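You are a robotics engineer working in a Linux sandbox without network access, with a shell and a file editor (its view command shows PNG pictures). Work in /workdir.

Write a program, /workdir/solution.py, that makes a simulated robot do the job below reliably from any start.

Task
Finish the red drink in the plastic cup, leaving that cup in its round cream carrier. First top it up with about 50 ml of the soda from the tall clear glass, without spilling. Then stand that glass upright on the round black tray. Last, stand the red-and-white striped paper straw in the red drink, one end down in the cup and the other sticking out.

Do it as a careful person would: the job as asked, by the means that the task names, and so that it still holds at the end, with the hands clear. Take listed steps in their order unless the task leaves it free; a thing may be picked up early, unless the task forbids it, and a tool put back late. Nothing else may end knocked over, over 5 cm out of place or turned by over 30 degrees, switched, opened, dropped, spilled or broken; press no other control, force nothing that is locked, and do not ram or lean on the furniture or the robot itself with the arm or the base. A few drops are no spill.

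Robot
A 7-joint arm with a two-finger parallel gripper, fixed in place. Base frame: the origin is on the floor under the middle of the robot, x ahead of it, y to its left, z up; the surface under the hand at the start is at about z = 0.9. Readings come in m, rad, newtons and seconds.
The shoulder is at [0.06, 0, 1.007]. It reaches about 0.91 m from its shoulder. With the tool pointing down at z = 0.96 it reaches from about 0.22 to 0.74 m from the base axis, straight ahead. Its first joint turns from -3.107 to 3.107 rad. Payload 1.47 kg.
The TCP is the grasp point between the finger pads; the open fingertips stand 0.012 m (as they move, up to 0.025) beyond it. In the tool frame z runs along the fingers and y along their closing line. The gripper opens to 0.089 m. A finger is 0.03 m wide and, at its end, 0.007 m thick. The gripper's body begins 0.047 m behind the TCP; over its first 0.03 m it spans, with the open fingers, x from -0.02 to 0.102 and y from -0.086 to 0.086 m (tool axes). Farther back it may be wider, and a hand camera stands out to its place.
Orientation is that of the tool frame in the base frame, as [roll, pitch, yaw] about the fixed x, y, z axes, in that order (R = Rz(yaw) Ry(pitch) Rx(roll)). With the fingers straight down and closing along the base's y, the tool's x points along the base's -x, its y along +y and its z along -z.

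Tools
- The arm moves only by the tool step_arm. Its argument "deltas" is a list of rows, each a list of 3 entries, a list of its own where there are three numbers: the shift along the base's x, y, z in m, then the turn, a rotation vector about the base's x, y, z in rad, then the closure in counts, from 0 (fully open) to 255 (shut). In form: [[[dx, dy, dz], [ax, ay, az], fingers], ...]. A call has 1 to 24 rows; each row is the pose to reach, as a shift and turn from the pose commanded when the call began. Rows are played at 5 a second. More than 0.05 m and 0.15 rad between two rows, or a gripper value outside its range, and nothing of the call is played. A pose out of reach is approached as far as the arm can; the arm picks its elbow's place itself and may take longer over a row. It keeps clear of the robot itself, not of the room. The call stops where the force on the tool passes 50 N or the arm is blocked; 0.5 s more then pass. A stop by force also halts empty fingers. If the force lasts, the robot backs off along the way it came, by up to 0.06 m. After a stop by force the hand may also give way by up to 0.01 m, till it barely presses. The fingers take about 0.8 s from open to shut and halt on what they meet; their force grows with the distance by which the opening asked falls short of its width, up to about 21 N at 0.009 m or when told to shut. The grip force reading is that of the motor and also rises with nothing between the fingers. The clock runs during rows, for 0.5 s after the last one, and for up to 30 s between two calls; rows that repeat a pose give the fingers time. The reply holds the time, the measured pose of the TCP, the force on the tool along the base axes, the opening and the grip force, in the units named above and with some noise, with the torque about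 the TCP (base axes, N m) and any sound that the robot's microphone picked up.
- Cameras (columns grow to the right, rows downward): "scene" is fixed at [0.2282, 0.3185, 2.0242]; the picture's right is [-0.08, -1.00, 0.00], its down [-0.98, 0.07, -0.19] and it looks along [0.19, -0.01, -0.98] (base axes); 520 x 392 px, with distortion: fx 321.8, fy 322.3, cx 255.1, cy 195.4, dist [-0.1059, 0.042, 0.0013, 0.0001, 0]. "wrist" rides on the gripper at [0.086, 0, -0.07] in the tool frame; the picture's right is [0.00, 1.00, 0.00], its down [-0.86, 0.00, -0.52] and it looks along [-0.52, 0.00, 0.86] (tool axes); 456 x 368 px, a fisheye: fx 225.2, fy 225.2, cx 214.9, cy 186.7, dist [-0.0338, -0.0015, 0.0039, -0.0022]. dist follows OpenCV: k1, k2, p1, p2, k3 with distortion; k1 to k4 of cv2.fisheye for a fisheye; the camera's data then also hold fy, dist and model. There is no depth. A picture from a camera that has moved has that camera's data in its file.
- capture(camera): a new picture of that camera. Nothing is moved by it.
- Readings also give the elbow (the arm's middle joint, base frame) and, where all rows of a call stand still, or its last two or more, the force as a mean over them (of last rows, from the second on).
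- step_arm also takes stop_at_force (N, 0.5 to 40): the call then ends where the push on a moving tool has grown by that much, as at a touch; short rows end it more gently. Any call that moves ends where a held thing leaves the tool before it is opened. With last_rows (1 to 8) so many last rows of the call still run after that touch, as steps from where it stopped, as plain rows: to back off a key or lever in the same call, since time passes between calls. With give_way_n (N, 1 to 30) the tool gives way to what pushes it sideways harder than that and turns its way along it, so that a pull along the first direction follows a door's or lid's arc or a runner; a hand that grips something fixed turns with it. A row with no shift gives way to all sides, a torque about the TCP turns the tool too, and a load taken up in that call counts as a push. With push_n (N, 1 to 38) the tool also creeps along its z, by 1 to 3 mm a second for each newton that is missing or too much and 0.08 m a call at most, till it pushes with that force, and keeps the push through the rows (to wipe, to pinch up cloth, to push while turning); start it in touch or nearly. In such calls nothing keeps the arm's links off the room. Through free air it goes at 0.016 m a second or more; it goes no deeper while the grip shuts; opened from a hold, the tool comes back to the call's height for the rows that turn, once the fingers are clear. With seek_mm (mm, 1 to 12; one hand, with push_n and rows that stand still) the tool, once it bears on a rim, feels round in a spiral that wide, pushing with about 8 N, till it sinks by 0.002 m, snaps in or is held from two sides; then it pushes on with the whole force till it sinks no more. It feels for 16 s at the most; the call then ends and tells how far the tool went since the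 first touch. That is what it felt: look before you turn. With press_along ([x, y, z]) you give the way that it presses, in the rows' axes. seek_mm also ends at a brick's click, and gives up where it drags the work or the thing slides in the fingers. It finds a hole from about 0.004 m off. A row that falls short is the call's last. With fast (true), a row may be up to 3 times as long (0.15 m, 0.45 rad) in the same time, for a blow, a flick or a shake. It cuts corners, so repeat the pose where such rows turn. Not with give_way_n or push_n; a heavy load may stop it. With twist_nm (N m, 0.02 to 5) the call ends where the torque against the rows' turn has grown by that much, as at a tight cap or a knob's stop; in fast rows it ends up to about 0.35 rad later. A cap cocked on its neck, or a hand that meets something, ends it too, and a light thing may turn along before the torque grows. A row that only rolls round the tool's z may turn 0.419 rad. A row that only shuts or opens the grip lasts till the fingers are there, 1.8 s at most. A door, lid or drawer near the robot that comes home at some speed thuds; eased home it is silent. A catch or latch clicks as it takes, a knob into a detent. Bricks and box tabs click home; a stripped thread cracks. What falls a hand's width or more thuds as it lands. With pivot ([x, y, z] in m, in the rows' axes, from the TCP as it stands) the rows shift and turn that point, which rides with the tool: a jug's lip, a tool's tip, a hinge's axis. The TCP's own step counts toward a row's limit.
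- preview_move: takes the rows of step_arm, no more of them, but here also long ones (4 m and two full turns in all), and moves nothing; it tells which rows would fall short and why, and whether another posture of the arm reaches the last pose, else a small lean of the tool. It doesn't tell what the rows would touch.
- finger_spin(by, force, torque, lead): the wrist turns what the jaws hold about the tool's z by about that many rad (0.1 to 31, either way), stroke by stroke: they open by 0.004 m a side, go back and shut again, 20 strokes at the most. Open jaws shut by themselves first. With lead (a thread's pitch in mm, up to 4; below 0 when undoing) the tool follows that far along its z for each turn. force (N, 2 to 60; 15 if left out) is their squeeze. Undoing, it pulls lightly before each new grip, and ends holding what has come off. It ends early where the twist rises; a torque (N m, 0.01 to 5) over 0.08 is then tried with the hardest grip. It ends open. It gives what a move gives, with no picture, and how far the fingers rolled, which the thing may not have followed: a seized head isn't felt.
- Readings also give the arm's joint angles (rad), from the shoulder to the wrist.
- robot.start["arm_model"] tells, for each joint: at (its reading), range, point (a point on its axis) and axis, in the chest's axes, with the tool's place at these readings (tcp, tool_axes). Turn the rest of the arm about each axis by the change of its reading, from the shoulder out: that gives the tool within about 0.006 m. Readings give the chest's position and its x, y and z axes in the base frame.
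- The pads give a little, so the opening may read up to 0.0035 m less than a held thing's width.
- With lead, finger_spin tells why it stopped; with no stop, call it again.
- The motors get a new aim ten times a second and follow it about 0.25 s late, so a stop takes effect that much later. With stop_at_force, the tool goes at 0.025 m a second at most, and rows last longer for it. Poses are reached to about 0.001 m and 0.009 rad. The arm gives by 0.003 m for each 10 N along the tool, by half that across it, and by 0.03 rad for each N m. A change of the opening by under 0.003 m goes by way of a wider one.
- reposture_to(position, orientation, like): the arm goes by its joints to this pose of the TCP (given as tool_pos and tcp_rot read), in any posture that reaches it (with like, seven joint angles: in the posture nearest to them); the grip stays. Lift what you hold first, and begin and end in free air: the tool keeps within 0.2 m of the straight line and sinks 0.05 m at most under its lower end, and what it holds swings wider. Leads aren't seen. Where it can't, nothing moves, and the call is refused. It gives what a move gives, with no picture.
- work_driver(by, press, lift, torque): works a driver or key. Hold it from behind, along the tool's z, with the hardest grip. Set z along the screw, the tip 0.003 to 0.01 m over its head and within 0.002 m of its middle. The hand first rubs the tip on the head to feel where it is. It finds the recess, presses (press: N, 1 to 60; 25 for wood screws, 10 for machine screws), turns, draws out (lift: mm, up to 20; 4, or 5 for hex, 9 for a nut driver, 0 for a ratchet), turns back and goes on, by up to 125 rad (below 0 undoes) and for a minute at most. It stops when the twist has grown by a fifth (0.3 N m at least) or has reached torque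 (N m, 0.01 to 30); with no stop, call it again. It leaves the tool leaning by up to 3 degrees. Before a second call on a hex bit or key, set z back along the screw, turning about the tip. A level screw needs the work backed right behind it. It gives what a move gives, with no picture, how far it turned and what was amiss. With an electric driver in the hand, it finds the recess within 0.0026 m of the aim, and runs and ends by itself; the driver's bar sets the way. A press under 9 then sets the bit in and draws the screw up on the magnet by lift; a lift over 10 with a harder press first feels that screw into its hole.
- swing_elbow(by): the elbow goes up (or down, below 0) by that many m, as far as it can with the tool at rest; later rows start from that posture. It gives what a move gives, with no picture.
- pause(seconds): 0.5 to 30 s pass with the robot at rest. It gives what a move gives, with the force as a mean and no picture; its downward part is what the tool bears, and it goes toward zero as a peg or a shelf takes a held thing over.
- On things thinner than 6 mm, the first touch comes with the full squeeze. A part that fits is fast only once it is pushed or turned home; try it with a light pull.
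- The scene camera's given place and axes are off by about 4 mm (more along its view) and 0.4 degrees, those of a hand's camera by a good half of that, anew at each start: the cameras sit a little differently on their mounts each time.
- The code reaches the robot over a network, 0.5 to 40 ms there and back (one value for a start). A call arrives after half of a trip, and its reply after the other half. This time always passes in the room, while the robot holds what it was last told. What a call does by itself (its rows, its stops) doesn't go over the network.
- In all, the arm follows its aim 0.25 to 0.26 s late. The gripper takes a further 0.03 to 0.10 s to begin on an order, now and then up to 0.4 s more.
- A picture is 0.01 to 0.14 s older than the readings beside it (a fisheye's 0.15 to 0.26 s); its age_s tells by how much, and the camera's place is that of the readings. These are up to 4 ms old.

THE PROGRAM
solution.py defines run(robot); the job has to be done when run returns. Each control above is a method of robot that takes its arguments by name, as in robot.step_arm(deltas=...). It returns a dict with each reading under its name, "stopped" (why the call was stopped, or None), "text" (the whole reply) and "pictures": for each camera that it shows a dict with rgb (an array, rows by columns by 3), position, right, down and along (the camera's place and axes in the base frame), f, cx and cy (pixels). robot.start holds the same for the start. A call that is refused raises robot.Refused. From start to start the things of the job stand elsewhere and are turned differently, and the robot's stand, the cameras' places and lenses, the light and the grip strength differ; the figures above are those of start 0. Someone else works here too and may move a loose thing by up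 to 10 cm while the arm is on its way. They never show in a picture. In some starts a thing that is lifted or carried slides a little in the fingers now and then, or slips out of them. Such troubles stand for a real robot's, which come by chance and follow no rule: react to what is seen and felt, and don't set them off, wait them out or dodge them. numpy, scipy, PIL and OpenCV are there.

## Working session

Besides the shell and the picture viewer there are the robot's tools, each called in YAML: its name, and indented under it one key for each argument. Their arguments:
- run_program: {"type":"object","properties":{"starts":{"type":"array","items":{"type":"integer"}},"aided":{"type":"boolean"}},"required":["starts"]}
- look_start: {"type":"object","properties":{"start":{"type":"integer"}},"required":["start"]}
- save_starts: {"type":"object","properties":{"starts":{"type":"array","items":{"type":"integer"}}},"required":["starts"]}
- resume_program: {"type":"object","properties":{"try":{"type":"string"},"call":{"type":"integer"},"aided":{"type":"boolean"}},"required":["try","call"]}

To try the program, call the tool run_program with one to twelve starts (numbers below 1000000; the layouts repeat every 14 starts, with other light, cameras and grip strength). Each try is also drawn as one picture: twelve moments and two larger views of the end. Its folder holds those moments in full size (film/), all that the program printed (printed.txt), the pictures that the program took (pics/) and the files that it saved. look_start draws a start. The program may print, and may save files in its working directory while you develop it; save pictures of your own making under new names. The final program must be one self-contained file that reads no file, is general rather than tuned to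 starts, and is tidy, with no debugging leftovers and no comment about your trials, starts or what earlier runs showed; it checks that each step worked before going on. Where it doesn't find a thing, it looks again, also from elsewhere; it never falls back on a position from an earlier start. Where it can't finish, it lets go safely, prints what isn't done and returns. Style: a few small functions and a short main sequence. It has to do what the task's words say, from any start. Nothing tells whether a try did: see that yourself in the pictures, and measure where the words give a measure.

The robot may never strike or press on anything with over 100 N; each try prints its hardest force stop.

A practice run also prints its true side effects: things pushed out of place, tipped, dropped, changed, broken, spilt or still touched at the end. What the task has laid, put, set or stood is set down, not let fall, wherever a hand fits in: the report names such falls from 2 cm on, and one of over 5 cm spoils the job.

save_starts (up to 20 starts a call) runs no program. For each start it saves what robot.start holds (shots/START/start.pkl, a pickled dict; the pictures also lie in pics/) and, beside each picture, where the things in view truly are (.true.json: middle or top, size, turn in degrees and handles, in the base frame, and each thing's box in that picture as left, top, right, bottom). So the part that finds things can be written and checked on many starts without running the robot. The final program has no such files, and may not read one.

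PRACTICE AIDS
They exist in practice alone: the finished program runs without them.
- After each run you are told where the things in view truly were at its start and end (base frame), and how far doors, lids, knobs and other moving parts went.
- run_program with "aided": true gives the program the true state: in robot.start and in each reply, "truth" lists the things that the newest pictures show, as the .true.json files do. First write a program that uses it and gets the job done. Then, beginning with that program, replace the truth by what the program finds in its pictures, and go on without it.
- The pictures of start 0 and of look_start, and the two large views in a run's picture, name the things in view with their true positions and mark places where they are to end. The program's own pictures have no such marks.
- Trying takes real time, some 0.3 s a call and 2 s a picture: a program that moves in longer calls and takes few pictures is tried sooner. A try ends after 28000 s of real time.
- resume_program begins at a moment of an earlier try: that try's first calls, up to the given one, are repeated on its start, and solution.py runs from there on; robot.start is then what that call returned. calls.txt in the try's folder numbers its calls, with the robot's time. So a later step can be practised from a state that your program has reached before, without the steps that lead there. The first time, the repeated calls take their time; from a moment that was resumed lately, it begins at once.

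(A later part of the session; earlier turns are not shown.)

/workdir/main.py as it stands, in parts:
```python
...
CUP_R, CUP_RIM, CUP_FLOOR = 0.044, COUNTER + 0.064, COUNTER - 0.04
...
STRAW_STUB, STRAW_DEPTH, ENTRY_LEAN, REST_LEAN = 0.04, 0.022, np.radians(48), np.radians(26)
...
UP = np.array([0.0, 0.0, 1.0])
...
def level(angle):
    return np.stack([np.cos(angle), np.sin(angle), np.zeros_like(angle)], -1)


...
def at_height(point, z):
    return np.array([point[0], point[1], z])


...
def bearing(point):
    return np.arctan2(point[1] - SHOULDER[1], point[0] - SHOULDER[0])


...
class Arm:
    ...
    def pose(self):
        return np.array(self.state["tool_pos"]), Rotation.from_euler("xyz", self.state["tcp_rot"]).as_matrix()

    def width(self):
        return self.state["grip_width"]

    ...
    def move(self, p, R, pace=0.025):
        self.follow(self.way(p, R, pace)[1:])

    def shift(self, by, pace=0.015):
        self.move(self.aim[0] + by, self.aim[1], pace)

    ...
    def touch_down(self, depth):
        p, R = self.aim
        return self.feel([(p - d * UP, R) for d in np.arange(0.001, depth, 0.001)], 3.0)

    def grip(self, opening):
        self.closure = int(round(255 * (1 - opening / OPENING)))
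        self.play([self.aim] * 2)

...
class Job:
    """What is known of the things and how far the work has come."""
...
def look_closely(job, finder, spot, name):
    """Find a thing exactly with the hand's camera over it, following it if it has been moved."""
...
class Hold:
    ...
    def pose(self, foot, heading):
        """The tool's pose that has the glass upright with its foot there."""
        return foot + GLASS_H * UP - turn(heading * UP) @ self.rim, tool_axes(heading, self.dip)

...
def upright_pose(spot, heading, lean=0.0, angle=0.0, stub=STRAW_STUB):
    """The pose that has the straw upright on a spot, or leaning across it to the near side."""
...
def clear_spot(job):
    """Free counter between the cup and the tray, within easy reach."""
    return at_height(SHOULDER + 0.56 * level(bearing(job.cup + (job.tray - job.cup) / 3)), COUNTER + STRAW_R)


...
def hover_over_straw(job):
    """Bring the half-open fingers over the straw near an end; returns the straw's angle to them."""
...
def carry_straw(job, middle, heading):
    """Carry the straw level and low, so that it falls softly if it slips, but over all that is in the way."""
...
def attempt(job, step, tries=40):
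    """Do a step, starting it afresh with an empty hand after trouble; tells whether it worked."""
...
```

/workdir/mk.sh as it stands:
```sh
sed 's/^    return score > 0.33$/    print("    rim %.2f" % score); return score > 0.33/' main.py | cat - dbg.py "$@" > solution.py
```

run_program:
  starts: [7,6,10,1,3,4,12,13]
  aided: true

```text
start 7: the program ran to its end; ended at 928 s after 618 calls; force stops 0; side effects: none; picture: runs/030_start7/film.png
truly, at the start (base frame, m): tall glass middle [0.595, 0.217, 0.975], turned 1.0 degrees; red cup middle [0.744, 0.098, 0.911], turned -44.0 degrees; tray top [0.295, 0.575, 0.905], turned 49.0 degrees; paper straw middle [0.41, 0.243, 0.903], turned -29.0 degrees
truly, at the end (base frame, m): tall glass middle [0.289, 0.569, 0.979], turned 42.0 degrees; red cup middle [0.744, 0.098, 0.911], turned -44.0 degrees; tray top [0.295, 0.575, 0.904], turned 49.0 degrees; paper straw middle [0.718, 0.103, 0.948], turned 169.0 degrees; lane one cup carrier middle [0.743, 0.099, 0.836], slid to 0.587 (shut 0.0, open 0.587)
truly, parts that move: lane one cup carrier slides from 0 (shut) to 587 (open) mm: 587 at the start, 587 to 587 on the way, 587 at the end
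tray True
straw_to_cup: the arm stopped: stopped in row 4: the held thing left the tool; the commanded pose is now the measured one
straw_to_cup: the straw is not in the fingers
forced phi 93 dev 4 r 0.713 plan -45/0 [0.703 0.31  0.903] -> [0.702 0.311 0.903]
straw_to_cup: exp: laid far
straw_to_cup: the straw does not sit square in the fingers
straw_to_cup: the straw is not in the fingers
straw_to_cup: the straw is not in the fingers
forced phi 75 dev 13 r 0.799 plan -45/-20 [0.777 0.352 0.903] -> [0.779 0.35  0.903]
straw_to_cup: exp: laid far
straw_to_cup: the straw does not sit square in the fingers
let_go: the arm stopped: stopped in row 1: the held thing left the tool; the commanded pose is now the measured one
straw_to_cup: the arm stopped: stopped in row 7: the held thing left the tool; the commanded pose is now the measured one
forced phi 76 dev 15 r 0.801 plan -45/-20 [0.772 0.367 0.903] -> [0.774 0.364 0.903]
straw_to_cup: exp: laid far
straw_to_cup: the straw does not sit square in the fingers
let_go: the arm stopped: stopped in row 3: the held thing left the tool; the commanded pose is now the measured one
straw_to_cup: the arm stopped: stopped in row 17: the held thing left the tool; the commanded pose is now the measured one
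straw_to_cup: the arm stopped: stopped in row 13: the held thing left the tool; the commanded pose is now the measured one
T928 result True truly True [0.718 0.103 0.948] [-0.496  0.096  0.863]

start 6: the program ran to its end; ended at 593 s after 384 calls; force stops 0; side effects: none; picture: runs/030_start6/film.png
truly, at the start (base frame, m): tall glass middle [0.729, 0.415, 0.975], turned 23.0 degrees; red cup middle [0.744, 0.098, 0.911], turned -44.0 degrees; tray top [0.447, 0.498, 0.904], turned -44.0 degrees; paper straw middle [0.345, 0.129, 0.903], turned 125.0 degrees
truly, at the end (base frame, m): tall glass middle [0.436, 0.506, 0.979], turned 45.0 degrees; red cup middle [0.744, 0.098, 0.911], turned -44.0 degrees; tray top [0.447, 0.498, 0.904], turned -44.0 degrees; paper straw middle [0.718, 0.1, 0.948], turned -2.0 degrees; lane one cup carrier middle [0.743, 0.099, 0.836], slid to 0.587 (shut 0.0, open 0.587)
truly, parts that move: lane one cup carrier slides from 0 (shut) to 587 (open) mm: 587 at the start, 587 to 587 on the way, 587 at the end
tray True
forced phi 87 dev 5 r 0.730 plan -45/0 [0.722 0.306 0.903] -> [0.722 0.307 0.903]
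straw_to_cup: exp: laid far
straw_to_cup: the straw does not sit square in the fingers
straw_to_cup: the straw has been moved
forced phi 76 dev 16 r 0.770 plan -45/-20 [0.762 0.316 0.903] -> [0.762 0.319 0.903]
straw_to_cup: exp: laid far
straw_to_cup: the straw does not sit square in the fingers
forced phi 90 dev 23 r 0.719 plan -45/20 [0.71  0.306 0.903] -> [0.711 0.308 0.903]
straw_to_cup: exp: laid far
straw_to_cup: the straw does not sit square in the fingers
T593 result True truly True [0.718 0.1   0.948] [-0.505  0.018  0.863]

start 10: the program ran to its end; ended at 1038 s after 691 calls; force stops 0; side effects: none; picture: runs/030_start10/film.png
truly, at the start (base frame, m): tall glass middle [0.411, -0.268, 0.975], turned 163.0 degrees; red cup middle [0.545, -0.458, 0.911], turned -89.0 degrees; tray top [0.675, 0.162, 0.905], turned 160.0 degrees; paper straw middle [0.292, -0.11, 0.903], turned 59.0 degrees
truly, at the end (base frame, m): tall glass middle [0.68, 0.162, 0.979], turned -142.0 degrees; red cup middle [0.545, -0.458, 0.911], turned -89.0 degrees; tray top [0.675, 0.162, 0.904], turned 160.0 degrees; paper straw middle [0.529, -0.437, 0.948], turned 124.0 degrees; lane one cup carrier middle [0.545, -0.456, 0.836], slid to 0.587 (shut 0.0, open 0.587)
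truly, parts that move: lane one cup carrier slides from 0 (shut) to 587 (open) mm: 587 at the start, 587 to 587 on the way, 587 at the end
tray True
forced phi 79 dev 11 r 0.731 plan -45/0 [ 0.706 -0.342  0.903] -> [ 0.708 -0.343  0.903]
straw_to_cup: exp: laid far
straw_to_cup: the straw has been moved
straw_to_cup: the arm stopped: stopped in row 4: the held thing left the tool; the commanded pose is now the measured one
straw_to_cup: the straw does not sit square in the fingers
straw_to_cup: the arm stopped: it fell short
straw_to_cup: the straw is not in the fingers
forced phi 74 dev 18 r 0.767 plan -45/-20 [ 0.749 -0.338  0.903] -> [ 0.75  -0.339  0.903]
straw_to_cup: exp: laid far
straw_to_cup: the straw does not sit square in the fingers
let_go: the arm stopped: stopped in row 7: the held thing left the tool; the commanded pose is now the measured one
straw_to_cup: the arm stopped: stopped in row 2: the held thing left the tool; the commanded pose is now the measured one
straw_to_cup: the arm stopped: stopped in row 11: the held thing left the tool; the commanded pose is now the measured one
straw_to_cup: the arm stopped: stopped in row 7: the held thing left the tool; the commanded pose is now the measured one
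straw_to_cup: the arm stopped: stopped in row 2: the held thing left the tool; the commanded pose is now the measured one
forced phi 77 dev 13 r 0.774 plan -45/-20 [ 0.77  -0.309  0.903] -> [ 0.768 -0.312  0.903]
straw_to_cup: exp: laid far
straw_to_cup: the straw does not sit square in the fingers
straw_to_cup: the arm stopped: stopped in row 12: the held thing left the tool; the commanded pose is now the measured one
T1038 result True truly True [ 0.529 -0.437  0.948] [-0.287  0.426  0.858]

start 1: the program ran to its end; ended at 954 s after 623 calls; force stops 1, the hardest at 50 N; side effects: none; picture: runs/030_start1/film.png
truly, at the start (base frame, m): tall glass middle [0.585, 0.463, 0.975], turned -157.0 degrees; red cup middle [0.709, 0.204, 0.911], turned -44.0 degrees; tray top [0.355, 0.666, 0.904], turned -47.0 degrees; paper straw middle [0.241, 0.356, 0.903], turned -27.0 degrees
truly, at the end (base frame, m): tall glass middle [0.353, 0.669, 0.979], turned -132.0 degrees; red cup middle [0.709, 0.204, 0.911], turned -44.0 degrees; tray top [0.355, 0.666, 0.904], turned -47.0 degrees; paper straw middle [0.682, 0.2, 0.947], turned -173.0 degrees; lane one cup carrier middle [0.708, 0.205, 0.836], slid to 0.587 (shut 0.0, open 0.587)
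truly, parts that move: lane one cup carrier slides from 0 (shut) to 587 (open) mm: 587 at the start, 587 to 587 on the way, 587 at the end
tray True
straw_to_cup: the straw has been moved
straw_to_cup: the arm stopped: stopped in row 7: the held thing left the tool; the commanded pose is now the measured one
forced phi 82 dev -0 r 0.743 plan -45/0 [0.676 0.416 0.903] -> [0.678 0.418 0.903]
straw_to_cup: exp: laid far
straw_to_cup: the straw does not sit square in the fingers
straw_to_cup: the arm stopped: stopped in row 4: the held thing left the tool; the commanded pose is now the measured one
straw_to_cup: the arm stopped: stopped in row 2: the held thing left the tool; the commanded pose is now the measured one
straw_to_cup: the arm stopped: stopped in row 1: the held thing left the tool; the commanded pose is now the measured one
forced phi 81 dev 24 r 0.731 plan -45/20 [0.683 0.383 0.903] -> [0.681 0.386 0.903]
straw_to_cup: exp: laid far
straw_to_cup: the straw does not sit square in the fingers
forced phi 81 dev 28 r 0.749 plan -45/20 [0.677 0.425 0.903] -> [0.679 0.427 0.903]
straw_to_cup: exp: laid far
straw_to_cup: the arm stopped: stopped in row 4: the held thing left the tool; the commanded pose is now the measured one
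straw_to_cup: the straw is not in the fingers
straw_to_cup: the straw does not sit square in the fingers
straw_to_cup: the arm stopped: stopped in row 9: the held thing left the tool; the commanded pose is now the measured one
T954 result True truly True [0.682 0.2   0.947] [-0.51  -0.063  0.858]

start 3: the program ran to its end; ended at 619 s after 398 calls; force stops 0; side effects: none; picture: runs/030_start3/film.png
truly, at the start (base frame, m): tall glass middle [0.711, 0.459, 0.975], turned -79.0 degrees; red cup middle [0.709, 0.133, 0.911], turned -44.0 degrees; tray top [0.255, 0.582, 0.905], turned 37.0 degrees; paper straw middle [0.502, 0.248, 0.903], turned 128.0 degrees
truly, at the end (base frame, m): tall glass middle [0.253, 0.579, 0.979], turned -42.0 degrees; red cup middle [0.709, 0.133, 0.911], turned -44.0 degrees; tray top [0.255, 0.582, 0.905], turned 37.0 degrees; paper straw middle [0.682, 0.13, 0.948], turned -2.0 degrees; lane one cup carrier middle [0.708, 0.134, 0.836], slid to 0.587 (shut 0.0, open 0.587)
truly, parts that move: lane one cup carrier slides from 0 (shut) to 587 (open) mm: 587 at the start, 587 to 587 on the way, 587 at the end
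tray True
forced phi 74 dev 6 r 0.759 plan -45/0 [0.724 0.368 0.903] -> [0.724 0.37  0.903]
straw_to_cup: exp: laid far
straw_to_cup: the straw does not sit square in the fingers
forced phi 76 dev 26 r 0.719 plan -45/20 [0.714 0.299 0.903] -> [0.714 0.3   0.903]
straw_to_cup: exp: laid far
straw_to_cup: the straw is not in the fingers
straw_to_cup: the straw does not sit square in the fingers
forced phi 80 dev 22 r 0.711 plan -45/20 [0.701 0.308 0.903] -> [0.702 0.307 0.903]
straw_to_cup: exp: laid far
straw_to_cup: the straw does not sit square in the fingers
T619 result True truly True [0.682 0.13  0.948] [-0.505  0.018  0.863]

start 4: the program ran to its end; ended at 550 s after 361 calls; force stops 0; side effects: none; picture: runs/030_start4/film.png
truly, at the start (base frame, m): tall glass middle [0.45, -0.096, 0.975], turned 94.0 degrees; red cup middle [0.545, -0.408, 0.911], turned -89.0 degrees; tray top [0.502, 0.219, 0.904], turned -83.0 degrees; paper straw middle [0.325, -0.093, 0.903], turned -128.0 degrees; round tray middle [0.502, 0.219, 0.912], turned -83.0 degrees
truly, at the end (base frame, m): tall glass middle [0.508, 0.232, 0.979], turned 136.0 degrees; red cup middle [0.545, -0.408, 0.911], turned -89.0 degrees; tray top [0.502, 0.219, 0.904], turned -83.0 degrees; paper straw middle [0.532, -0.384, 0.948], turned 130.0 degrees; lane one cup carrier middle [0.545, -0.406, 0.836], slid to 0.587 (shut 0.0, open 0.587)
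truly, parts that move: lane one cup carrier slides from 0 (shut) to 587 (open) mm: 587 at the start, 587 to 587 on the way, 587 at the end; lane one key slides from 0 (shut) to 4 (open) mm: -0 at the start, -0 to -0 on the way, -0 at the end
tray True
forced phi 74 dev 18 r 0.720 plan -45/0 [ 0.719 -0.289  0.903] -> [ 0.719 -0.293  0.903]
straw_to_cup: exp: laid far
straw_to_cup: the straw does not sit square in the fingers
forced phi 78 dev 25 r 0.726 plan -45/20 [ 0.739 -0.256  0.903] -> [ 0.739 -0.258  0.903]
straw_to_cup: exp: laid far
straw_to_cup: the straw does not sit square in the fingers
forced phi 69 dev 14 r 0.773 plan -45/-20 [ 0.783 -0.275  0.903] -> [ 0.781 -0.276  0.903]
straw_to_cup: exp: laid far
straw_to_cup: the straw does not sit square in the fingers
T550 result True truly True [ 0.532 -0.384  0.948] [-0.325  0.387  0.863]

start 12: the program ran to its end; ended at 614 s after 395 calls; force stops 0; side effects: none; picture: runs/030_start12/film.png
truly, at the start (base frame, m): tall glass middle [0.428, 0.255, 0.975], turned -88.0 degrees; red cup middle [0.709, 0.133, 0.911], turned -44.0 degrees; tray top [0.259, 0.687, 0.905], turned 51.0 degrees; paper straw middle [0.461, 0.177, 0.903], turned -132.0 degrees
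truly, at the end (base frame, m): tall glass middle [0.261, 0.691, 0.98], turned -49.0 degrees; red cup middle [0.709, 0.133, 0.911], turned -44.0 degrees; tray top [0.259, 0.687, 0.905], turned 51.0 degrees; paper straw middle [0.683, 0.134, 0.948], turned -180.0 degrees; lane one cup carrier middle [0.708, 0.134, 0.836], slid to 0.587 (shut 0.0, open 0.587)
truly, parts that move: lane one cup carrier slides from 0 (shut) to 587 (open) mm: 587 at the start, 587 to 587 on the way, 587 at the end
tray True
forced phi 80 dev 12 r 0.720 plan -45/0 [0.701 0.327 0.903] -> [0.705 0.329 0.903]
straw_to_cup: exp: laid far
straw_to_cup: the straw is not in the fingers
forced phi 83 dev 22 r 0.720 plan -45/20 [0.685 0.357 0.903] -> [0.684 0.36  0.903]
straw_to_cup: exp: laid far
straw_to_cup: the arm stopped: stopped in row 4: the held thing left the tool; the commanded pose is now the measured one
straw_to_cup: the straw does not sit square in the fingers
forced phi 71 dev 14 r 0.781 plan -45/-20 [0.737 0.388 0.903] -> [0.738 0.385 0.903]
straw_to_cup: exp: laid far
straw_to_cup: the arm stopped: stopped in row 7: the held thing left the tool; the commanded pose is now the measured one
T614 result True truly True [0.683 0.134 0.948] [-0.514 -0.     0.858]

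start 13: the program ran to its end; ended at 553 s after 360 calls; force stops 0; side effects: none; picture: runs/030_start13/film.png
truly, at the start (base frame, m): tall glass middle [0.538, 0.387, 0.975], turned -94.0 degrees; red cup middle [0.709, 0.133, 0.911], turned -44.0 degrees; tray top [0.146, 0.465, 0.904], turned 36.0 degrees; paper straw middle [0.389, 0.255, 0.903], turned 56.0 degrees; round tray middle [0.146, 0.465, 0.912], turned 36.0 degrees
truly, at the end (base frame, m): tall glass middle [0.147, 0.465, 0.979], turned -53.0 degrees; red cup middle [0.709, 0.133, 0.911], turned -44.0 degrees; tray top [0.146, 0.465, 0.904], turned 36.0 degrees; paper straw middle [0.682, 0.131, 0.948], turned 2.0 degrees; lane one cup carrier middle [0.708, 0.134, 0.836], slid to 0.587 (shut 0.0, open 0.587)
truly, parts that move: lane one cup carrier slides from 0 (shut) to 587 (open) mm: 587 at the start, 587 to 587 on the way, 587 at the end
tray True
forced phi 82 dev 18 r 0.706 plan -45/0 [0.698 0.302 0.903] -> [0.7   0.305 0.903]
straw_to_cup: exp: laid far
straw_to_cup: the straw does not sit square in the fingers
forced phi 76 dev 17 r 0.746 plan -45/-20 [0.715 0.358 0.903] -> [0.715 0.361 0.903]
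straw_to_cup: exp: laid far
straw_to_cup: the straw does not sit square in the fingers
forced phi 81 dev 19 r 0.710 plan -45/20 [0.699 0.308 0.903] -> [0.7   0.31  0.903]
straw_to_cup: exp: laid far
straw_to_cup: the straw does not sit square in the fingers
T553 result True truly True [0.682 0.131 0.948] [-0.505 -0.018  0.863]
```

```bash
cd /workdir; for s in 1 10; do echo "== $s"; grep -n "!play" runs/030_start$s/log.txt | grep -v "touch_down" | cut -c1-260; done
```

```text
== 1
69: !play 140.9 straw_to_cup/take_straw stopped in row 7: the held thing left the tool; the commanded pose is now the measured one F [ 0.  -0.8  0.2] p [0.2923, 0.2474, 0.9639] w 0.0
127: !play 324.8 take_straw/grip None F [ 0.  -0.2  4.2] p [0.5292, 0.3738, 0.9297] w 0.0
128: !play 326.1 straw_to_cup/take_straw stopped in row 4: the held thing left the tool; the commanded pose is now the measured one F [-0.4  0.4  1.8] p [0.5289, 0.3733, 0.9342] w 0.0
151: !play 379.2 bring_straw/carry_straw stopped in row 2: the held thing left the tool; the commanded pose is now the measured one F [ 0.6  1.3 -0.1] p [0.5237, 0.3707, 1.019] w 0.0
171: !play 433.8 bring_straw/carry_straw stopped in row 1: the held thing left the tool; the commanded pose is now the measured one F [ 1.3 -0.1  0.3] p [0.528, 0.3793, 1.0186] w 0.0
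253: !play 675.3 take_straw/grip stopped in row 1: the force on the tool passed its limit at 50 N (the readings are from after the stop); the commanded pose is now the measured one F [0.  1.1 1. ] p [0.7017, 0.3904, 0.9331] w 0.0
254: !play 676.5 straw_to_cup/take_straw stopped in row 4: the held thing left the tool; the commanded pose is now the measured one F [-0.2  0.9  0.2] p [0.7018, 0.39, 0.9389] w 0.0
270: !play 722.5 take_straw/grip None F [-1.   0.9  4.2] p [0.6999, 0.3859, 0.9333] w 0.0
314: !play 851.6 bring_straw/bring_straw stopped in row 9: the held thing left the tool; the commanded pose is now the measured one F [0.2 0.3 0.1] p [0.4457, 0.3084, 1.0759] w 0.0001
== 10
102: !play 228.7 take_straw/grip None F [-0.2  1.1  4.4] p [0.8011, -0.3293, 0.9331] w 0.0001
103: !play 230.0 straw_to_cup/take_straw stopped in row 4: the held thing left the tool; the commanded pose is now the measured one F [0.8 0.8 0.1] p [0.8009, -0.3306, 0.9409] w 0.0001
139: !play 352.0 straw_to_cup/bring_straw it fell short F [ 0.3  0.8 -0.4] p [0.7696, -0.2773, 1.02] w 0.0054
202: !play 531.0 lay_straw_down/carry_straw stopped in row 7: the held thing left the tool; the commanded pose is now the measured one F [ 0.4 -0.5 -0.2] p [0.6018, -0.2229, 1.0199] w 0.0
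222: !play 584.0 bring_straw/carry_straw stopped in row 2: the held thing left the tool; the commanded pose is now the measured one F [0.1 0.9 1.2] p [0.6848, -0.2381, 1.0196] w 0.0004
245: !play 650.2 straw_to_cup/bring_straw stopped in row 11: the held thing left the tool; the commanded pose is now the measured one F [ 0.4 -0.5 -0.7] p [0.7212, -0.2664, 1.0192] w 0.0001
264: !play 699.1 straw_to_cup/take_straw stopped in row 7: the held thing left the tool; the commanded pose is now the measured one F [ 0.2  0.3 -1.2] p [0.6598, -0.2348, 0.9665] w 0.0
287: !play 751.1 bring_straw/carry_straw stopped in row 2: the held thing left the tool; the commanded pose is now the measured one F [-0.4 -0.4  0.5] p [0.6602, -0.2351, 1.0194] w 0.0
348: !play 932.5 bring_straw/bring_straw stopped in row 12: the held thing left the tool; the commanded pose is now the measured one F [-0.8 -0.2 -0.3] p [0.5363, -0.1574, 1.0583] w 0.0001
```

```bash
cd /workdir && sed -n 240,280p runs/030_start1/log.txt | cut -c1-230; echo; sed -n 88,142p runs/030_start10/log.txt | cut -c1-230; echo; grep -h "take_straw/grip" runs/030_*/log.txt runs/026_*/log.txt runs/027_*/log.txt | cut -c1-200
```

```text
 look#425 640.5 straw_to_cup/look_closely wrist p[0.6895, 0.1563, 1.1699] q[ 0.   0.4  0.   1.1  0.5  1.4 -1.1] w0.0885 glass[0.353, 0.669, 0.979]t0 straw[0.679, 0.427, 0.903]t23
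    find_cup -> [0.71  0.203 0.   ] 
 repost 643.2 [-0.209  0.899 -0.007  0.602  1.264  1.915 -1.613] like [-0.213  0.906  0.     0.591  1.263  1.918 -1.607] None
 look#431 646.7 straw_to_cup/straw_stands wrist p[0.6907, 0.1158, 1.0796] q[-0.2  0.8 -0.   1.   1.2  1.8 -1.9] w0.0885 glass[0.353, 0.669, 0.979]t0 straw[0.679, 0.427, 0.903]t23
    straw_in_cup -> None 
 repost 650.5 [ 0.501  0.511  0.014  0.974  0.442  1.234 -0.853] like [ 0.509  0.511  0.     0.974  0.451  1.237 -0.859] None
 look#436 652.2 hover_over_straw/look_closely wrist p[0.6196, 0.4169, 1.1699] q[ 0.5  0.5  0.   1.   0.4  1.2 -0.9] w0.0885 glass[0.353, 0.669, 0.979]t0 straw[0.679, 0.427, 0.903]t23
    find_straw -> [0.68  0.428 2.206] 
 look#439 655.4 hover_over_straw/look_closely wrist p[0.6639, 0.3811, 1.1698] q[ 0.4  0.6  0.   0.8  0.4  1.3 -0.8] w0.0885 glass[0.353, 0.669, 0.979]t0 straw[0.679, 0.427, 0.903]t23
    find_straw -> [0.68  0.427 2.203] 
    plan_pinch -> (np.float64(5.344595464569662), np.float64(-0.7853981633974483), np.float64(0.3490658503988659)) 
 repost 660.8 [ 0.84   0.812 -0.145  0.524 -0.654  1.595  1.253] like [ 0.799  0.801  0.     0.533 -0.77   1.612  1.276] None
 !play 673.4 touch_down/feel stopped in row 12: the force on the tool changed by as much as was asked; the commanded pose now lies on the row's line, as far along as the tool got F [-0.3 -0.6  1.5] p [0.701, 0.3895, 0.9282] w 0.02
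 !play 675.3 take_straw/grip stopped in row 1: the force on the tool passed its limit at 50 N (the readings are from after the stop); the commanded pose is now the measured one F [0.  1.1 1. ] p [0.7017, 0.3904, 0.9331] w 0.0
 !play 676.5 straw_to_cup/take_straw stopped in row 4: the held thing left the tool; the commanded pose is now the measured one F [-0.2  0.9  0.2] p [0.7018, 0.39, 0.9389] w 0.0
straw_to_cup: the arm stopped: stopped in row 4: the held thing left the tool; the commanded pose is now the measured one
 repost 686.7 [ 0.016  0.417  0.066  1.089  0.524  1.365 -1.143] like [ 0.059  0.416  0.     1.086  0.553  1.374 -1.153] None
 look#455 688.4 straw_to_cup/look_closely wrist p[0.6901, 0.1575, 1.1702] q[ 0.   0.4  0.1  1.1  0.5  1.4 -1.1] w0.0887 glass[0.353, 0.669, 0.979]t0 straw[0.672, 0.42, 0.903]t67
    find_cup -> [0.709 0.203 0.   ] 
 repost 691.2 [-0.206  0.901 -0.021  0.6    1.276  1.918 -1.613] like [-0.213  0.905  0.     0.593  1.263  1.918 -1.607] None
 look#461 694.7 straw_to_cup/straw_stands wrist p[0.6911, 0.1155, 1.0807] q[-0.2  0.8 -0.   0.9  1.2  1.8 -1.9] w0.0887 glass[0.353, 0.669, 0.979]t0 straw[0.672, 0.42, 0.903]t67
    straw_in_cup -> None 
 repost 698.5 [ 0.384  0.595 -0.019  0.845  0.457  1.279 -0.84 ] like [ 0.375  0.594  0.     0.844  0.444  1.279 -0.836] None
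 look#466 700.2 hover_over_straw/look_closely wrist p[0.6824, 0.3441, 1.1705] q[ 0.4  0.6 -0.   0.8  0.5  1.3 -0.8] w0.0887 glass[0.353, 0.669, 0.979]t0 straw[0.672, 0.42, 0.903]t67
    find_straw -> [0.673 0.419 2.381] 
 look#469 703.1 hover_over_straw/look_closely wrist p[0.6567, 0.3728, 1.172] q[ 0.4  0.5  0.   0.9  0.4  1.3 -0.8] w0.0887 glass[0.353, 0.669, 0.979]t0 straw[0.672, 0.42, 0.903]t67
    find_straw -> [0.672 0.42  2.381] 
    plan_pinch -> (np.float64(5.522983827884575), np.float64(-0.7853981633974483), np.float64(0.3490658503988659)) 
 repost 708.4 [ 0.792  0.649 -0.073  0.812 -0.675  1.36   1.187] like [ 0.757  0.645  0.     0.815 -0.725  1.373  1.202] None
 !play 720.5 touch_down/feel stopped in row 10: the force on the tool changed by as much as was asked; the commanded pose now lies on the row's line, as far along as the tool got F [ 0.2 -1.2 -0.1] p [0.6999, 0.3855, 0.928] w 0.03
 !play 722.5 take_straw/grip None F [-1.   0.9  4.2] p [0.6999, 0.3859, 0.9333] w 0.0
 look#480 725.5 take_straw/check_pinch wrist p[0.7006, 0.3865, 0.9686] q[ 0.8  0.8 -0.1  1.1 -0.8  1.   1.5] w0.0 glass[0.353, 0.669, 0.979]t0 straw[0.667, 0.414, 0.903]t113
    fit_straw -> None 
straw_to_cup: the straw is not in the fingers
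 repost 735.4 [ 0.019  0.415  0.063  1.087  0.525  1.367 -1.143] like [ 0.059  0.416  0.     1.087  0.553  1.374 -1.153] None
 look#487 737.2 straw_to_cup/look_closely wrist p[0.6901, 0.1572, 1.1692] q[ 0.   0.4  0.1  1.1  0.5  1.4 -1.1] w0.0885 glass[0.353, 0.669, 0.979]t0 straw[0.667, 0.414, 0.903]t113
    find_cup -> [0.709 0.203 0.   ] 
 repost 739.9 [-0.204  0.908 -0.026  0.592  1.285  1.923 -1.607] like [-0.213  0.902  0.     0.599  1.262  1.917 -1.61 ] None
 look#493 743.4 straw_to_cup/straw_stands wrist p[0.6897, 0.1144, 1.0816] q[-0.2  0.8 -0.   1.   1.2  1.8 -1.9] w0.0885 glass[0.353, 0.669, 0.979]t0 straw[0.667, 0.414, 0.903]t113
    straw_in_cup -> None 
 repost 748.0 [ 0.372  0.562 -0.003  0.894  0.449  1.258 -0.848] like [ 0.37   0.568  0.     0.885  0.446  1.265 -0.843] None

    fit_straw -> None 
straw_to_cup: the straw has been moved
 look#139 196.3 straw_to_cup/look_closely wrist p[0.4959, -0.4627, 1.1704] q[-1.   0.3 -0.   1.2  0.6  1.3 -1.2] w0.089 glass[0.68, 0.162, 0.979]t0 straw[0.779, -0.372, 0.903]t23
    find_cup -> [ 0.546 -0.458  0.   ] 
 repost 198.9 [-1.297  0.796  0.042  0.771  1.21   1.894 -1.679] like [-1.281  0.793  0.     0.774  1.239  1.904 -1.679] None
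 look#145 202.3 straw_to_cup/straw_stands wrist p[0.4593, -0.4853, 1.08] q[-1.3  0.8  0.   1.   1.2  1.8 -1.9] w0.089 glass[0.68, 0.162, 0.979]t0 straw[0.779, -0.372, 0.903]t23
    straw_in_cup -> None 
 repost 206.1 [-0.698  0.606  0.01   0.812  0.494  1.367 -0.963] like [-0.692  0.602  0.     0.817  0.499  1.366 -0.969] None
 look#150 207.8 hover_over_straw/look_closely wrist p[0.6603, -0.3568, 1.17] q[-0.7  0.6  0.   0.8  0.5  1.4 -1. ] w0.089 glass[0.68, 0.162, 0.979]t0 straw[0.779, -0.372, 0.903]t23
    find_straw -> [ 0.778 -0.372  0.898] 
 look#153 211.4 hover_over_straw/look_closely wrist p[0.7273, -0.3738, 1.17] q[-0.6  0.6  0.   1.   0.6  0.9 -0.8] w0.089 glass[0.68, 0.162, 0.979]t0 straw[0.779, -0.372, 0.903]t23
    find_straw -> [ 0.78  -0.372  0.899] 
    plan_pinch -> (np.float64(0.8992506731037122), np.float64(-0.7853981633974483), np.float64(-0.6981317007977318)) 
 !play 226.7 touch_down/feel stopped in row 10: the force on the tool changed by as much as was asked; the commanded pose now lies on the row's line, as far along as the tool got F [-0.5  0.   1.6] p [0.8007, -0.3297, 0.9281] w 0.
 !play 228.7 take_straw/grip None F [-0.2  1.1  4.4] p [0.8011, -0.3293, 0.9331] w 0.0001
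 !play 230.0 straw_to_cup/take_straw stopped in row 4: the held thing left the tool; the commanded pose is now the measured one F [0.8 0.8 0.1] p [0.8009, -0.3306, 0.9409] w 0.0001
straw_to_cup: the arm stopped: stopped in row 4: the held thing left the tool; the commanded pose is now the measured one
 look#168 244.3 straw_to_cup/look_closely wrist p[0.4957, -0.4633, 1.1697] q[-1.   0.3 -0.   1.2  0.6  1.3 -1.2] w0.0888 glass[0.68, 0.162, 0.979]t0 straw[0.767, -0.36, 0.903]t67
    find_cup -> [ 0.546 -0.458  0.   ] 
 repost 246.9 [-1.293  0.787  0.035  0.778  1.211  1.892 -1.679] like [-1.281  0.791  0.     0.777  1.239  1.904 -1.68 ] None
 look#174 250.3 straw_to_cup/straw_stands wrist p[0.4593, -0.4845, 1.0799] q[-1.3  0.7  0.   1.1  1.2  1.8 -1.9] w0.0888 glass[0.68, 0.162, 0.979]t0 straw[0.767, -0.36, 0.903]t67
    straw_in_cup -> None 
 repost 254.2 [-0.565  0.635 -0.002  0.909  0.585  0.965 -0.833] like [-0.565  0.628  0.     0.924  0.585  0.954 -0.838] None
 look#179 256.0 hover_over_straw/look_closely wrist p[0.7513, -0.3346, 1.1698] q[-0.6  0.6  0.   0.9  0.6  1.  -0.8] w0.0888 glass[0.68, 0.162, 0.979]t0 straw[0.767, -0.36, 0.903]t67
    find_straw -> [ 0.768 -0.36   0.692] 
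 look#182 259.1 hover_over_straw/look_closely wrist p[0.7185, -0.3494, 1.1703] q[-0.4  0.6 -0.2  0.8  0.3  1.1 -0.4] w0.0888 glass[0.68, 0.162, 0.979]t0 straw[0.767, -0.36, 0.903]t67
    find_straw -> [ 0.767 -0.359  0.693] 
    plan_pinch -> (np.float64(0.6927369681168473), np.float64(-0.7853981633974483), np.float64(-0.3490658503988659)) 
 !play 275.2 touch_down/feel stopped in row 11: the force on the tool changed by as much as was asked; the commanded pose now lies on the row's line, as far along as the tool got F [0.  0.4 0.9] p [0.7976, -0.3272, 0.9282] w 0.030
 look#192 280.1 take_straw/check_pinch wrist p[0.7978, -0.3269, 0.9687] q[-0.6  1.   0.1  0.8  0.6  0.9 -1.2] w0.0057 glass[0.68, 0.162, 0.979]t0 straw[0.758, -0.347, 0.942]t62
    fit_straw -> (np.float64(0.003000000000000013), np.float64(-0.3665191429188092), np.float64(-0.022999999999999937)) 
straw_to_cup: the straw does not sit square in the fingers
 !play 294.9 touch_down/feel stopped in row 9: the force on the tool changed by as much as was asked; the commanded pose now lies on the row's line, as far along as the tool got F [-0.1 -0.1  1.5] p [0.6391, -0.2054, 0.9291] w 0.0
 look#205 308.2 straw_to_cup/look_closely wrist p[0.4965, -0.4636, 1.1703] q[-0.9  0.4 -0.2  1.2  0.6  1.4 -1.2] w0.0887 glass[0.68, 0.162, 0.979]t0 straw[0.589, -0.23, 0.903]t67
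    find_cup -> [ 0.545 -0.458  0.   ] 
 repost 310.6 [-1.311  0.796  0.077  0.77   1.185  1.883 -1.67 ] like [-1.281  0.793  0.     0.774  1.239  1.904 -1.679] None
 look#211 314.1 straw_to_cup/straw_stands wrist p[0.4591, -0.485, 1.0795] q[-1.3  0.8 -0.   1.1  1.2  1.8 -1.9] w0.0887 glass[0.68, 0.162, 0.979]t0 straw[0.589, -0.23, 0.903]t67
    straw_in_cup -> None 
 repost 317.9 [-0.723 -0.044 -0.019  1.672  0.583  1.297 -1.276] like [-0.742 -0.042  0.     1.672  0.581  1.297 -1.272] None
 look#216 319.6 hover_over_straw/look_closely wrist p[0.5212, -0.261, 1.1705] q[-0.7 -0.  -0.   1.7  0.6  1.3 -1.3] w0.0887 glass[0.68, 0.162, 0.979]t0 straw[0.589, -0.23, 0.903]t67
    find_straw -> [ 0.589 -0.229  0.45 ] 
    plan_pinch -> (np.float64(0.4502144384664373), np.float64(0.0), np.float64(0.0)) 
 repost 323.6 [-0.316  0.609 -0.051  0.583  0.03   1.946 -0.798] like [-0.337  0.614  0.     0.573  0.     1.954 -0.787] None
 look#222 328.8 take_straw/hover_over_straw wrist p[0.6419, -0.2039, 0.9653] q[-0.3  0.5 -0.   1.3  0.   1.3 -0.8] w0.0303 glass[0.68, 0.162, 0.979]t0 straw[0.589, -0.23, 0.903]t67
    fit_straw -> (np.float64(0.0010000000000000113), np.float64(0.0), np.float64(0.03900000000000012)) 
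 !play 339.6 touch_down/feel stopped in row 20: the force on the tool changed by as much as was asked; the commanded pose now lies on the row's line, as far along as the tool got F [ 0.6 -0.9  0.8] p [0.6416, -0.2052, 0.9251] w 0.
 look#230 344.5 take_straw/check_pinch wrist p[0.6412, -0.2047, 0.9656] q[-0.3  0.5 -0.   1.3  0.   1.3 -0.8] w0.0054 glass[0.68, 0.162, 0.979]t0 straw[0.589, -0.23, 0.943]t68
    fit_straw -> (np.float64(0.0010000000000000113), np.float64(0.0), np.float64(0.04050000000000012)) 
    plan_pinch -> (np.float64(0.5200141024880442), np.float64(-0.7853981633974483), np.float64(-0.3490658503988659)) 
 look#235 349.1 bring_straw/check_pinch wrist p[0.6165, -0.2111, 1.0188] q[-0.3  0.4 -0.   1.3  0.   1.4 -0.9] w0.0054 glass[0.68, 0.162, 0.979]t0 straw[0.566, -0.24, 0.996]t68
    fit_straw -> (np.float64(0.0010000000000000113), np.float64(0.0), np.float64(0.04000000000000012)) 
 !play 352.0 straw_to_cup/bring_straw it fell short F [ 0.3  0.8 -0.4] p [0.7696, -0.2773, 1.02] w 0.0054
straw_to_cup: the arm stopped: it fell short
 !play 365.5 touch_down/feel stopped in row 14: the force on the tool changed by as much as was asked; the commanded pose now lies on the row's line, as far along as the tool got F [0.6 0.2 0.6] p [0.6191, -0.2156, 0.9257] w 0.005
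 repost 374.6 [-0.993  0.361 -0.017  1.162  0.565  1.365 -1.169] like [-1.005  0.353  0.     1.178  0.557  1.353 -1.172] None

 !play 324.8 take_straw/grip None F [ 0.  -0.2  4.2] p [0.5292, 0.3738, 0.9297] w 0.0
 !play 675.3 take_straw/grip stopped in row 1: the force on the tool passed its limit at 50 N (the readings are from after the stop); the commanded pose is now the measured one F [0.  1.1 1. ] p [0.70
 !play 722.5 take_straw/grip None F [-1.   0.9  4.2] p [0.6999, 0.3859, 0.9333] w 0.0
 !play 228.7 take_straw/grip None F [-0.2  1.1  4.4] p [0.8011, -0.3293, 0.9331] w 0.0001
 !play 312.8 take_straw/grip None F [-1.3 -0.3  4.9] p [0.6948, 0.3221, 0.933] w 0.0
 !play 492.7 take_straw/grip None F [ 0.8 -0.2  2.7] p [0.7247, 0.4307, 0.93] w 0.0056
 !play 323.2 take_straw/grip None F [ 0.2 -0.2  5.1] p [0.7245, 0.2582, 0.9331] w 0.0
 !play 408.8 take_straw/grip None F [-0.6 -2.1  4.3] p [0.5773, 0.2992, 0.9298] w 0.0001
 !play 519.7 take_straw/grip None F [0.8 0.3 2.4] p [0.7711, 0.3945, 0.9298] w 0.0054
 !play 108.0 take_straw/grip None F [-0.3 -0.2  3.3] p [0.3823, 0.0814, 0.9279] w 0.004
```

```bash
cd /workdir && sed -n 120,129p runs/030_start1/log.txt | cut -c1-250; echo; grep -B7 -A8 "408.8 take_straw/grip" runs/030_*/log.txt -h | cut -c1-250; echo; grep -h "left the tool" runs/030_*/log.txt runs/026_*/log.txt runs/027_*/log.txt | grep '!play' | awk '{print $3}' | sort | uniq -c; grep -A9 "stand_straw.*left the tool" runs/030_*/log.txt runs/026_*/log.txt runs/027_*/log.txt | grep "left the\|straw_in_cup\|straw_stands" | cut -c1-250
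```

```text
 look#205 303.2 hover_over_straw/look_closely wrist p[0.519, 0.2635, 1.1712] q[ 0.3 -0.   0.   1.7  0.6  1.3 -1.3] w0.0887 glass[0.353, 0.669, 0.979]t0 straw[0.523, 0.317, 0.903]t113
    find_straw -> [0.523 0.316 1.459] 
    plan_pinch -> (np.float64(1.4591906518396764), np.float64(0.0), np.float64(0.0)) 
 repost 306.8 [ 0.668  0.459  0.009  0.827 -0.002  1.852 -0.787] like [ 0.673  0.459  0.     0.829 -0.     1.853 -0.786] None
 look#211 311.9 take_straw/hover_over_straw wrist p[0.5301, 0.3748, 0.9647] q[ 0.6  0.5  0.   1.4 -0.   1.2 -0.8] w0.0294 glass[0.353, 0.669, 0.979]t0 straw[0.523, 0.317, 0.903]t113
    fit_straw -> (np.float64(-0.0009999999999999905), np.float64(0.0), np.float64(0.03850000000000012)) 
 !play 322.6 touch_down/feel stopped in row 19: the force on the tool changed by as much as was asked; the commanded pose now lies on the row's line, as far along as the tool got F [0.3 0.2 0.2] p [0.529, 0.3734, 0.925] w 0.0294
 !play 324.8 take_straw/grip None F [ 0.  -0.2  4.2] p [0.5292, 0.3738, 0.9297] w 0.0
 !play 326.1 straw_to_cup/take_straw stopped in row 4: the held thing left the tool; the commanded pose is now the measured one F [-0.4  0.4  1.8] p [0.5289, 0.3733, 0.9342] w 0.0
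straw_to_cup: the arm stopped: stopped in row 4: the held thing left the tool; the commanded pose is now the measured one

 look#269 387.2 hover_over_straw/look_closely wrist p[0.5527, 0.1965, 1.1715] q[ 0.1 -0.   0.   1.7  0.6  1.3 -1.3] w0.0886 glass[0.289, 0.569, 0.979]t0 straw[0.564, 0.243, 0.903]t67
    find_straw -> [0.564 0.245 1.325] 
    plan_pinch -> (np.float64(1.3246843282940348), np.float64(0.0), np.float64(0.0)) 
 repost 391.3 [ 0.534  0.716 -0.031  0.391  0.024  2.033 -0.805] like [ 0.526  0.691  0.     0.435  0.     2.014 -0.798] None
 look#275 396.4 take_straw/hover_over_straw wrist p[0.5782, 0.3013, 0.9652] q[ 0.5  0.4  0.   1.4 -0.   1.2 -0.8] w0.0304 glass[0.289, 0.569, 0.979]t0 straw[0.564, 0.243, 0.903]t67
    fit_straw -> (np.float64(-0.0009999999999999905), np.float64(0.026179938779914945), np.float64(0.03850000000000012)) 
 !play 406.7 touch_down/feel stopped in row 18: the force on the tool changed by as much as was asked; the commanded pose now lies on the row's line, as far along as the tool got F [-0.3 -1.2  1.1] p [0.5772, 0.2998, 0.9249] w 0.0304
 !play 408.8 take_straw/grip None F [-0.6 -2.1  4.3] p [0.5773, 0.2992, 0.9298] w 0.0001
 look#283 411.7 take_straw/check_pinch wrist p[0.5765, 0.2996, 0.9662] q[ 0.5  0.4  0.1  1.5 -0.   1.2 -0.8] w0.0001 glass[0.289, 0.569, 0.979]t0 straw[0.561, 0.244, 0.903]t113
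    fit_straw -> None 
straw_to_cup: the straw is not in the fingers
 repost 419.5 [-0.113  0.487  0.023  0.983  0.543  1.405 -1.127] like [-0.098  0.479  0.     0.994  0.55   1.398 -1.134] None
 look#290 421.2 straw_to_cup/look_closely wrist p[0.7188, 0.057, 1.1701] q[-0.1  0.5  0.   1.   0.5  1.4 -1.1] w0.0888 glass[0.289, 0.569, 0.979]t0 straw[0.561, 0.244, 0.903]t113
    find_cup -> [0.746 0.098 0.   ] 
 repost 423.9 [-0.358  0.641 -0.003  1.018  1.236  1.723 -1.719] like [-0.362  0.64   0.     1.021  1.237  1.722 -1.717] None
 look#296 427.4 straw_to_cup/straw_stands wrist p[0.703, 0.0155, 1.081] q[-0.4  0.7  0.   1.2  1.2  1.6 -1.9] w0.0888 glass[0.289, 0.569, 0.979]t0 straw[0.561, 0.244, 0.903]t113

      7 bring_straw/bring_straw
     18 bring_straw/carry_straw
      3 lay_straw_down/carry_straw
     12 straw_to_cup/bring_straw
     12 straw_to_cup/take_straw
      1 touch_down/feel
```

```bash
cd /workdir && cat > exp13.py <<'E'

# ======== experiment: pinch depth and closing speed
def _run(robot):
    global PINCHES
    job=Job(robot); arm=job.arm; ALL=PINCHES
    attempt(job,survey); job.cup=look_closely(job,find_cup,job.cup,'cup')
    if not attempt(job,glass_to_tray,4): return
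    for n in range(18):
        var='ABC'[n%3]; kind=('up','skew')[(n//3)%2]
        PINCHES=ALL if kind=='up' else np.radians([(-45,25),(-45,-25),(0,0)])
        res='?'; info=''
        try:
            angle=hover_over_straw(job); arm.touch_down(0.055); z0=arm.pose()[0][2]; F=[]
            if var=='A': arm.shift(0.001*UP)
            for o in ((0.02,0.013,0.007,0.001) if var=='C' else (0.001,)):
                arm.grip(o); F.append(arm.state.get('mean force',arm.state['ft_force'])[2])
            info='z0 %.4f dz %.1f w %.1f F %s'%(z0,1e3*(arm.pose()[0][2]-z0),1e3*arm.width(),np.round(F,1))
            job.pinch=(angle,STRAW_STUB); res='miss' if arm.width()<0.003 else 'slip'
            arm.shift(0.04*UP,pace=0.01); info+=' w2 %.1f'%(1e3*arm.width())
            if arm.width()>0.003:
                spot=clear_spot(job); h=bearing(spot)+1.2
                carry_straw(job,spot-0.08*level(bearing(spot)),h)
                if kind=='up': arm.move(*upright_pose(at_height(spot,CUP_RIM+0.02),h,ENTRY_LEAN,*job.pinch),pace=0.02)
                if arm.width()>0.003: res='held'
        except Trouble as e: info+=' '+str(e)[:40]
        print('PINCH',var,kind,res,info)
        attempt(job,let_go,4)
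E
./mk.sh exp3.py exp13.py
```

```text
(no output)
```

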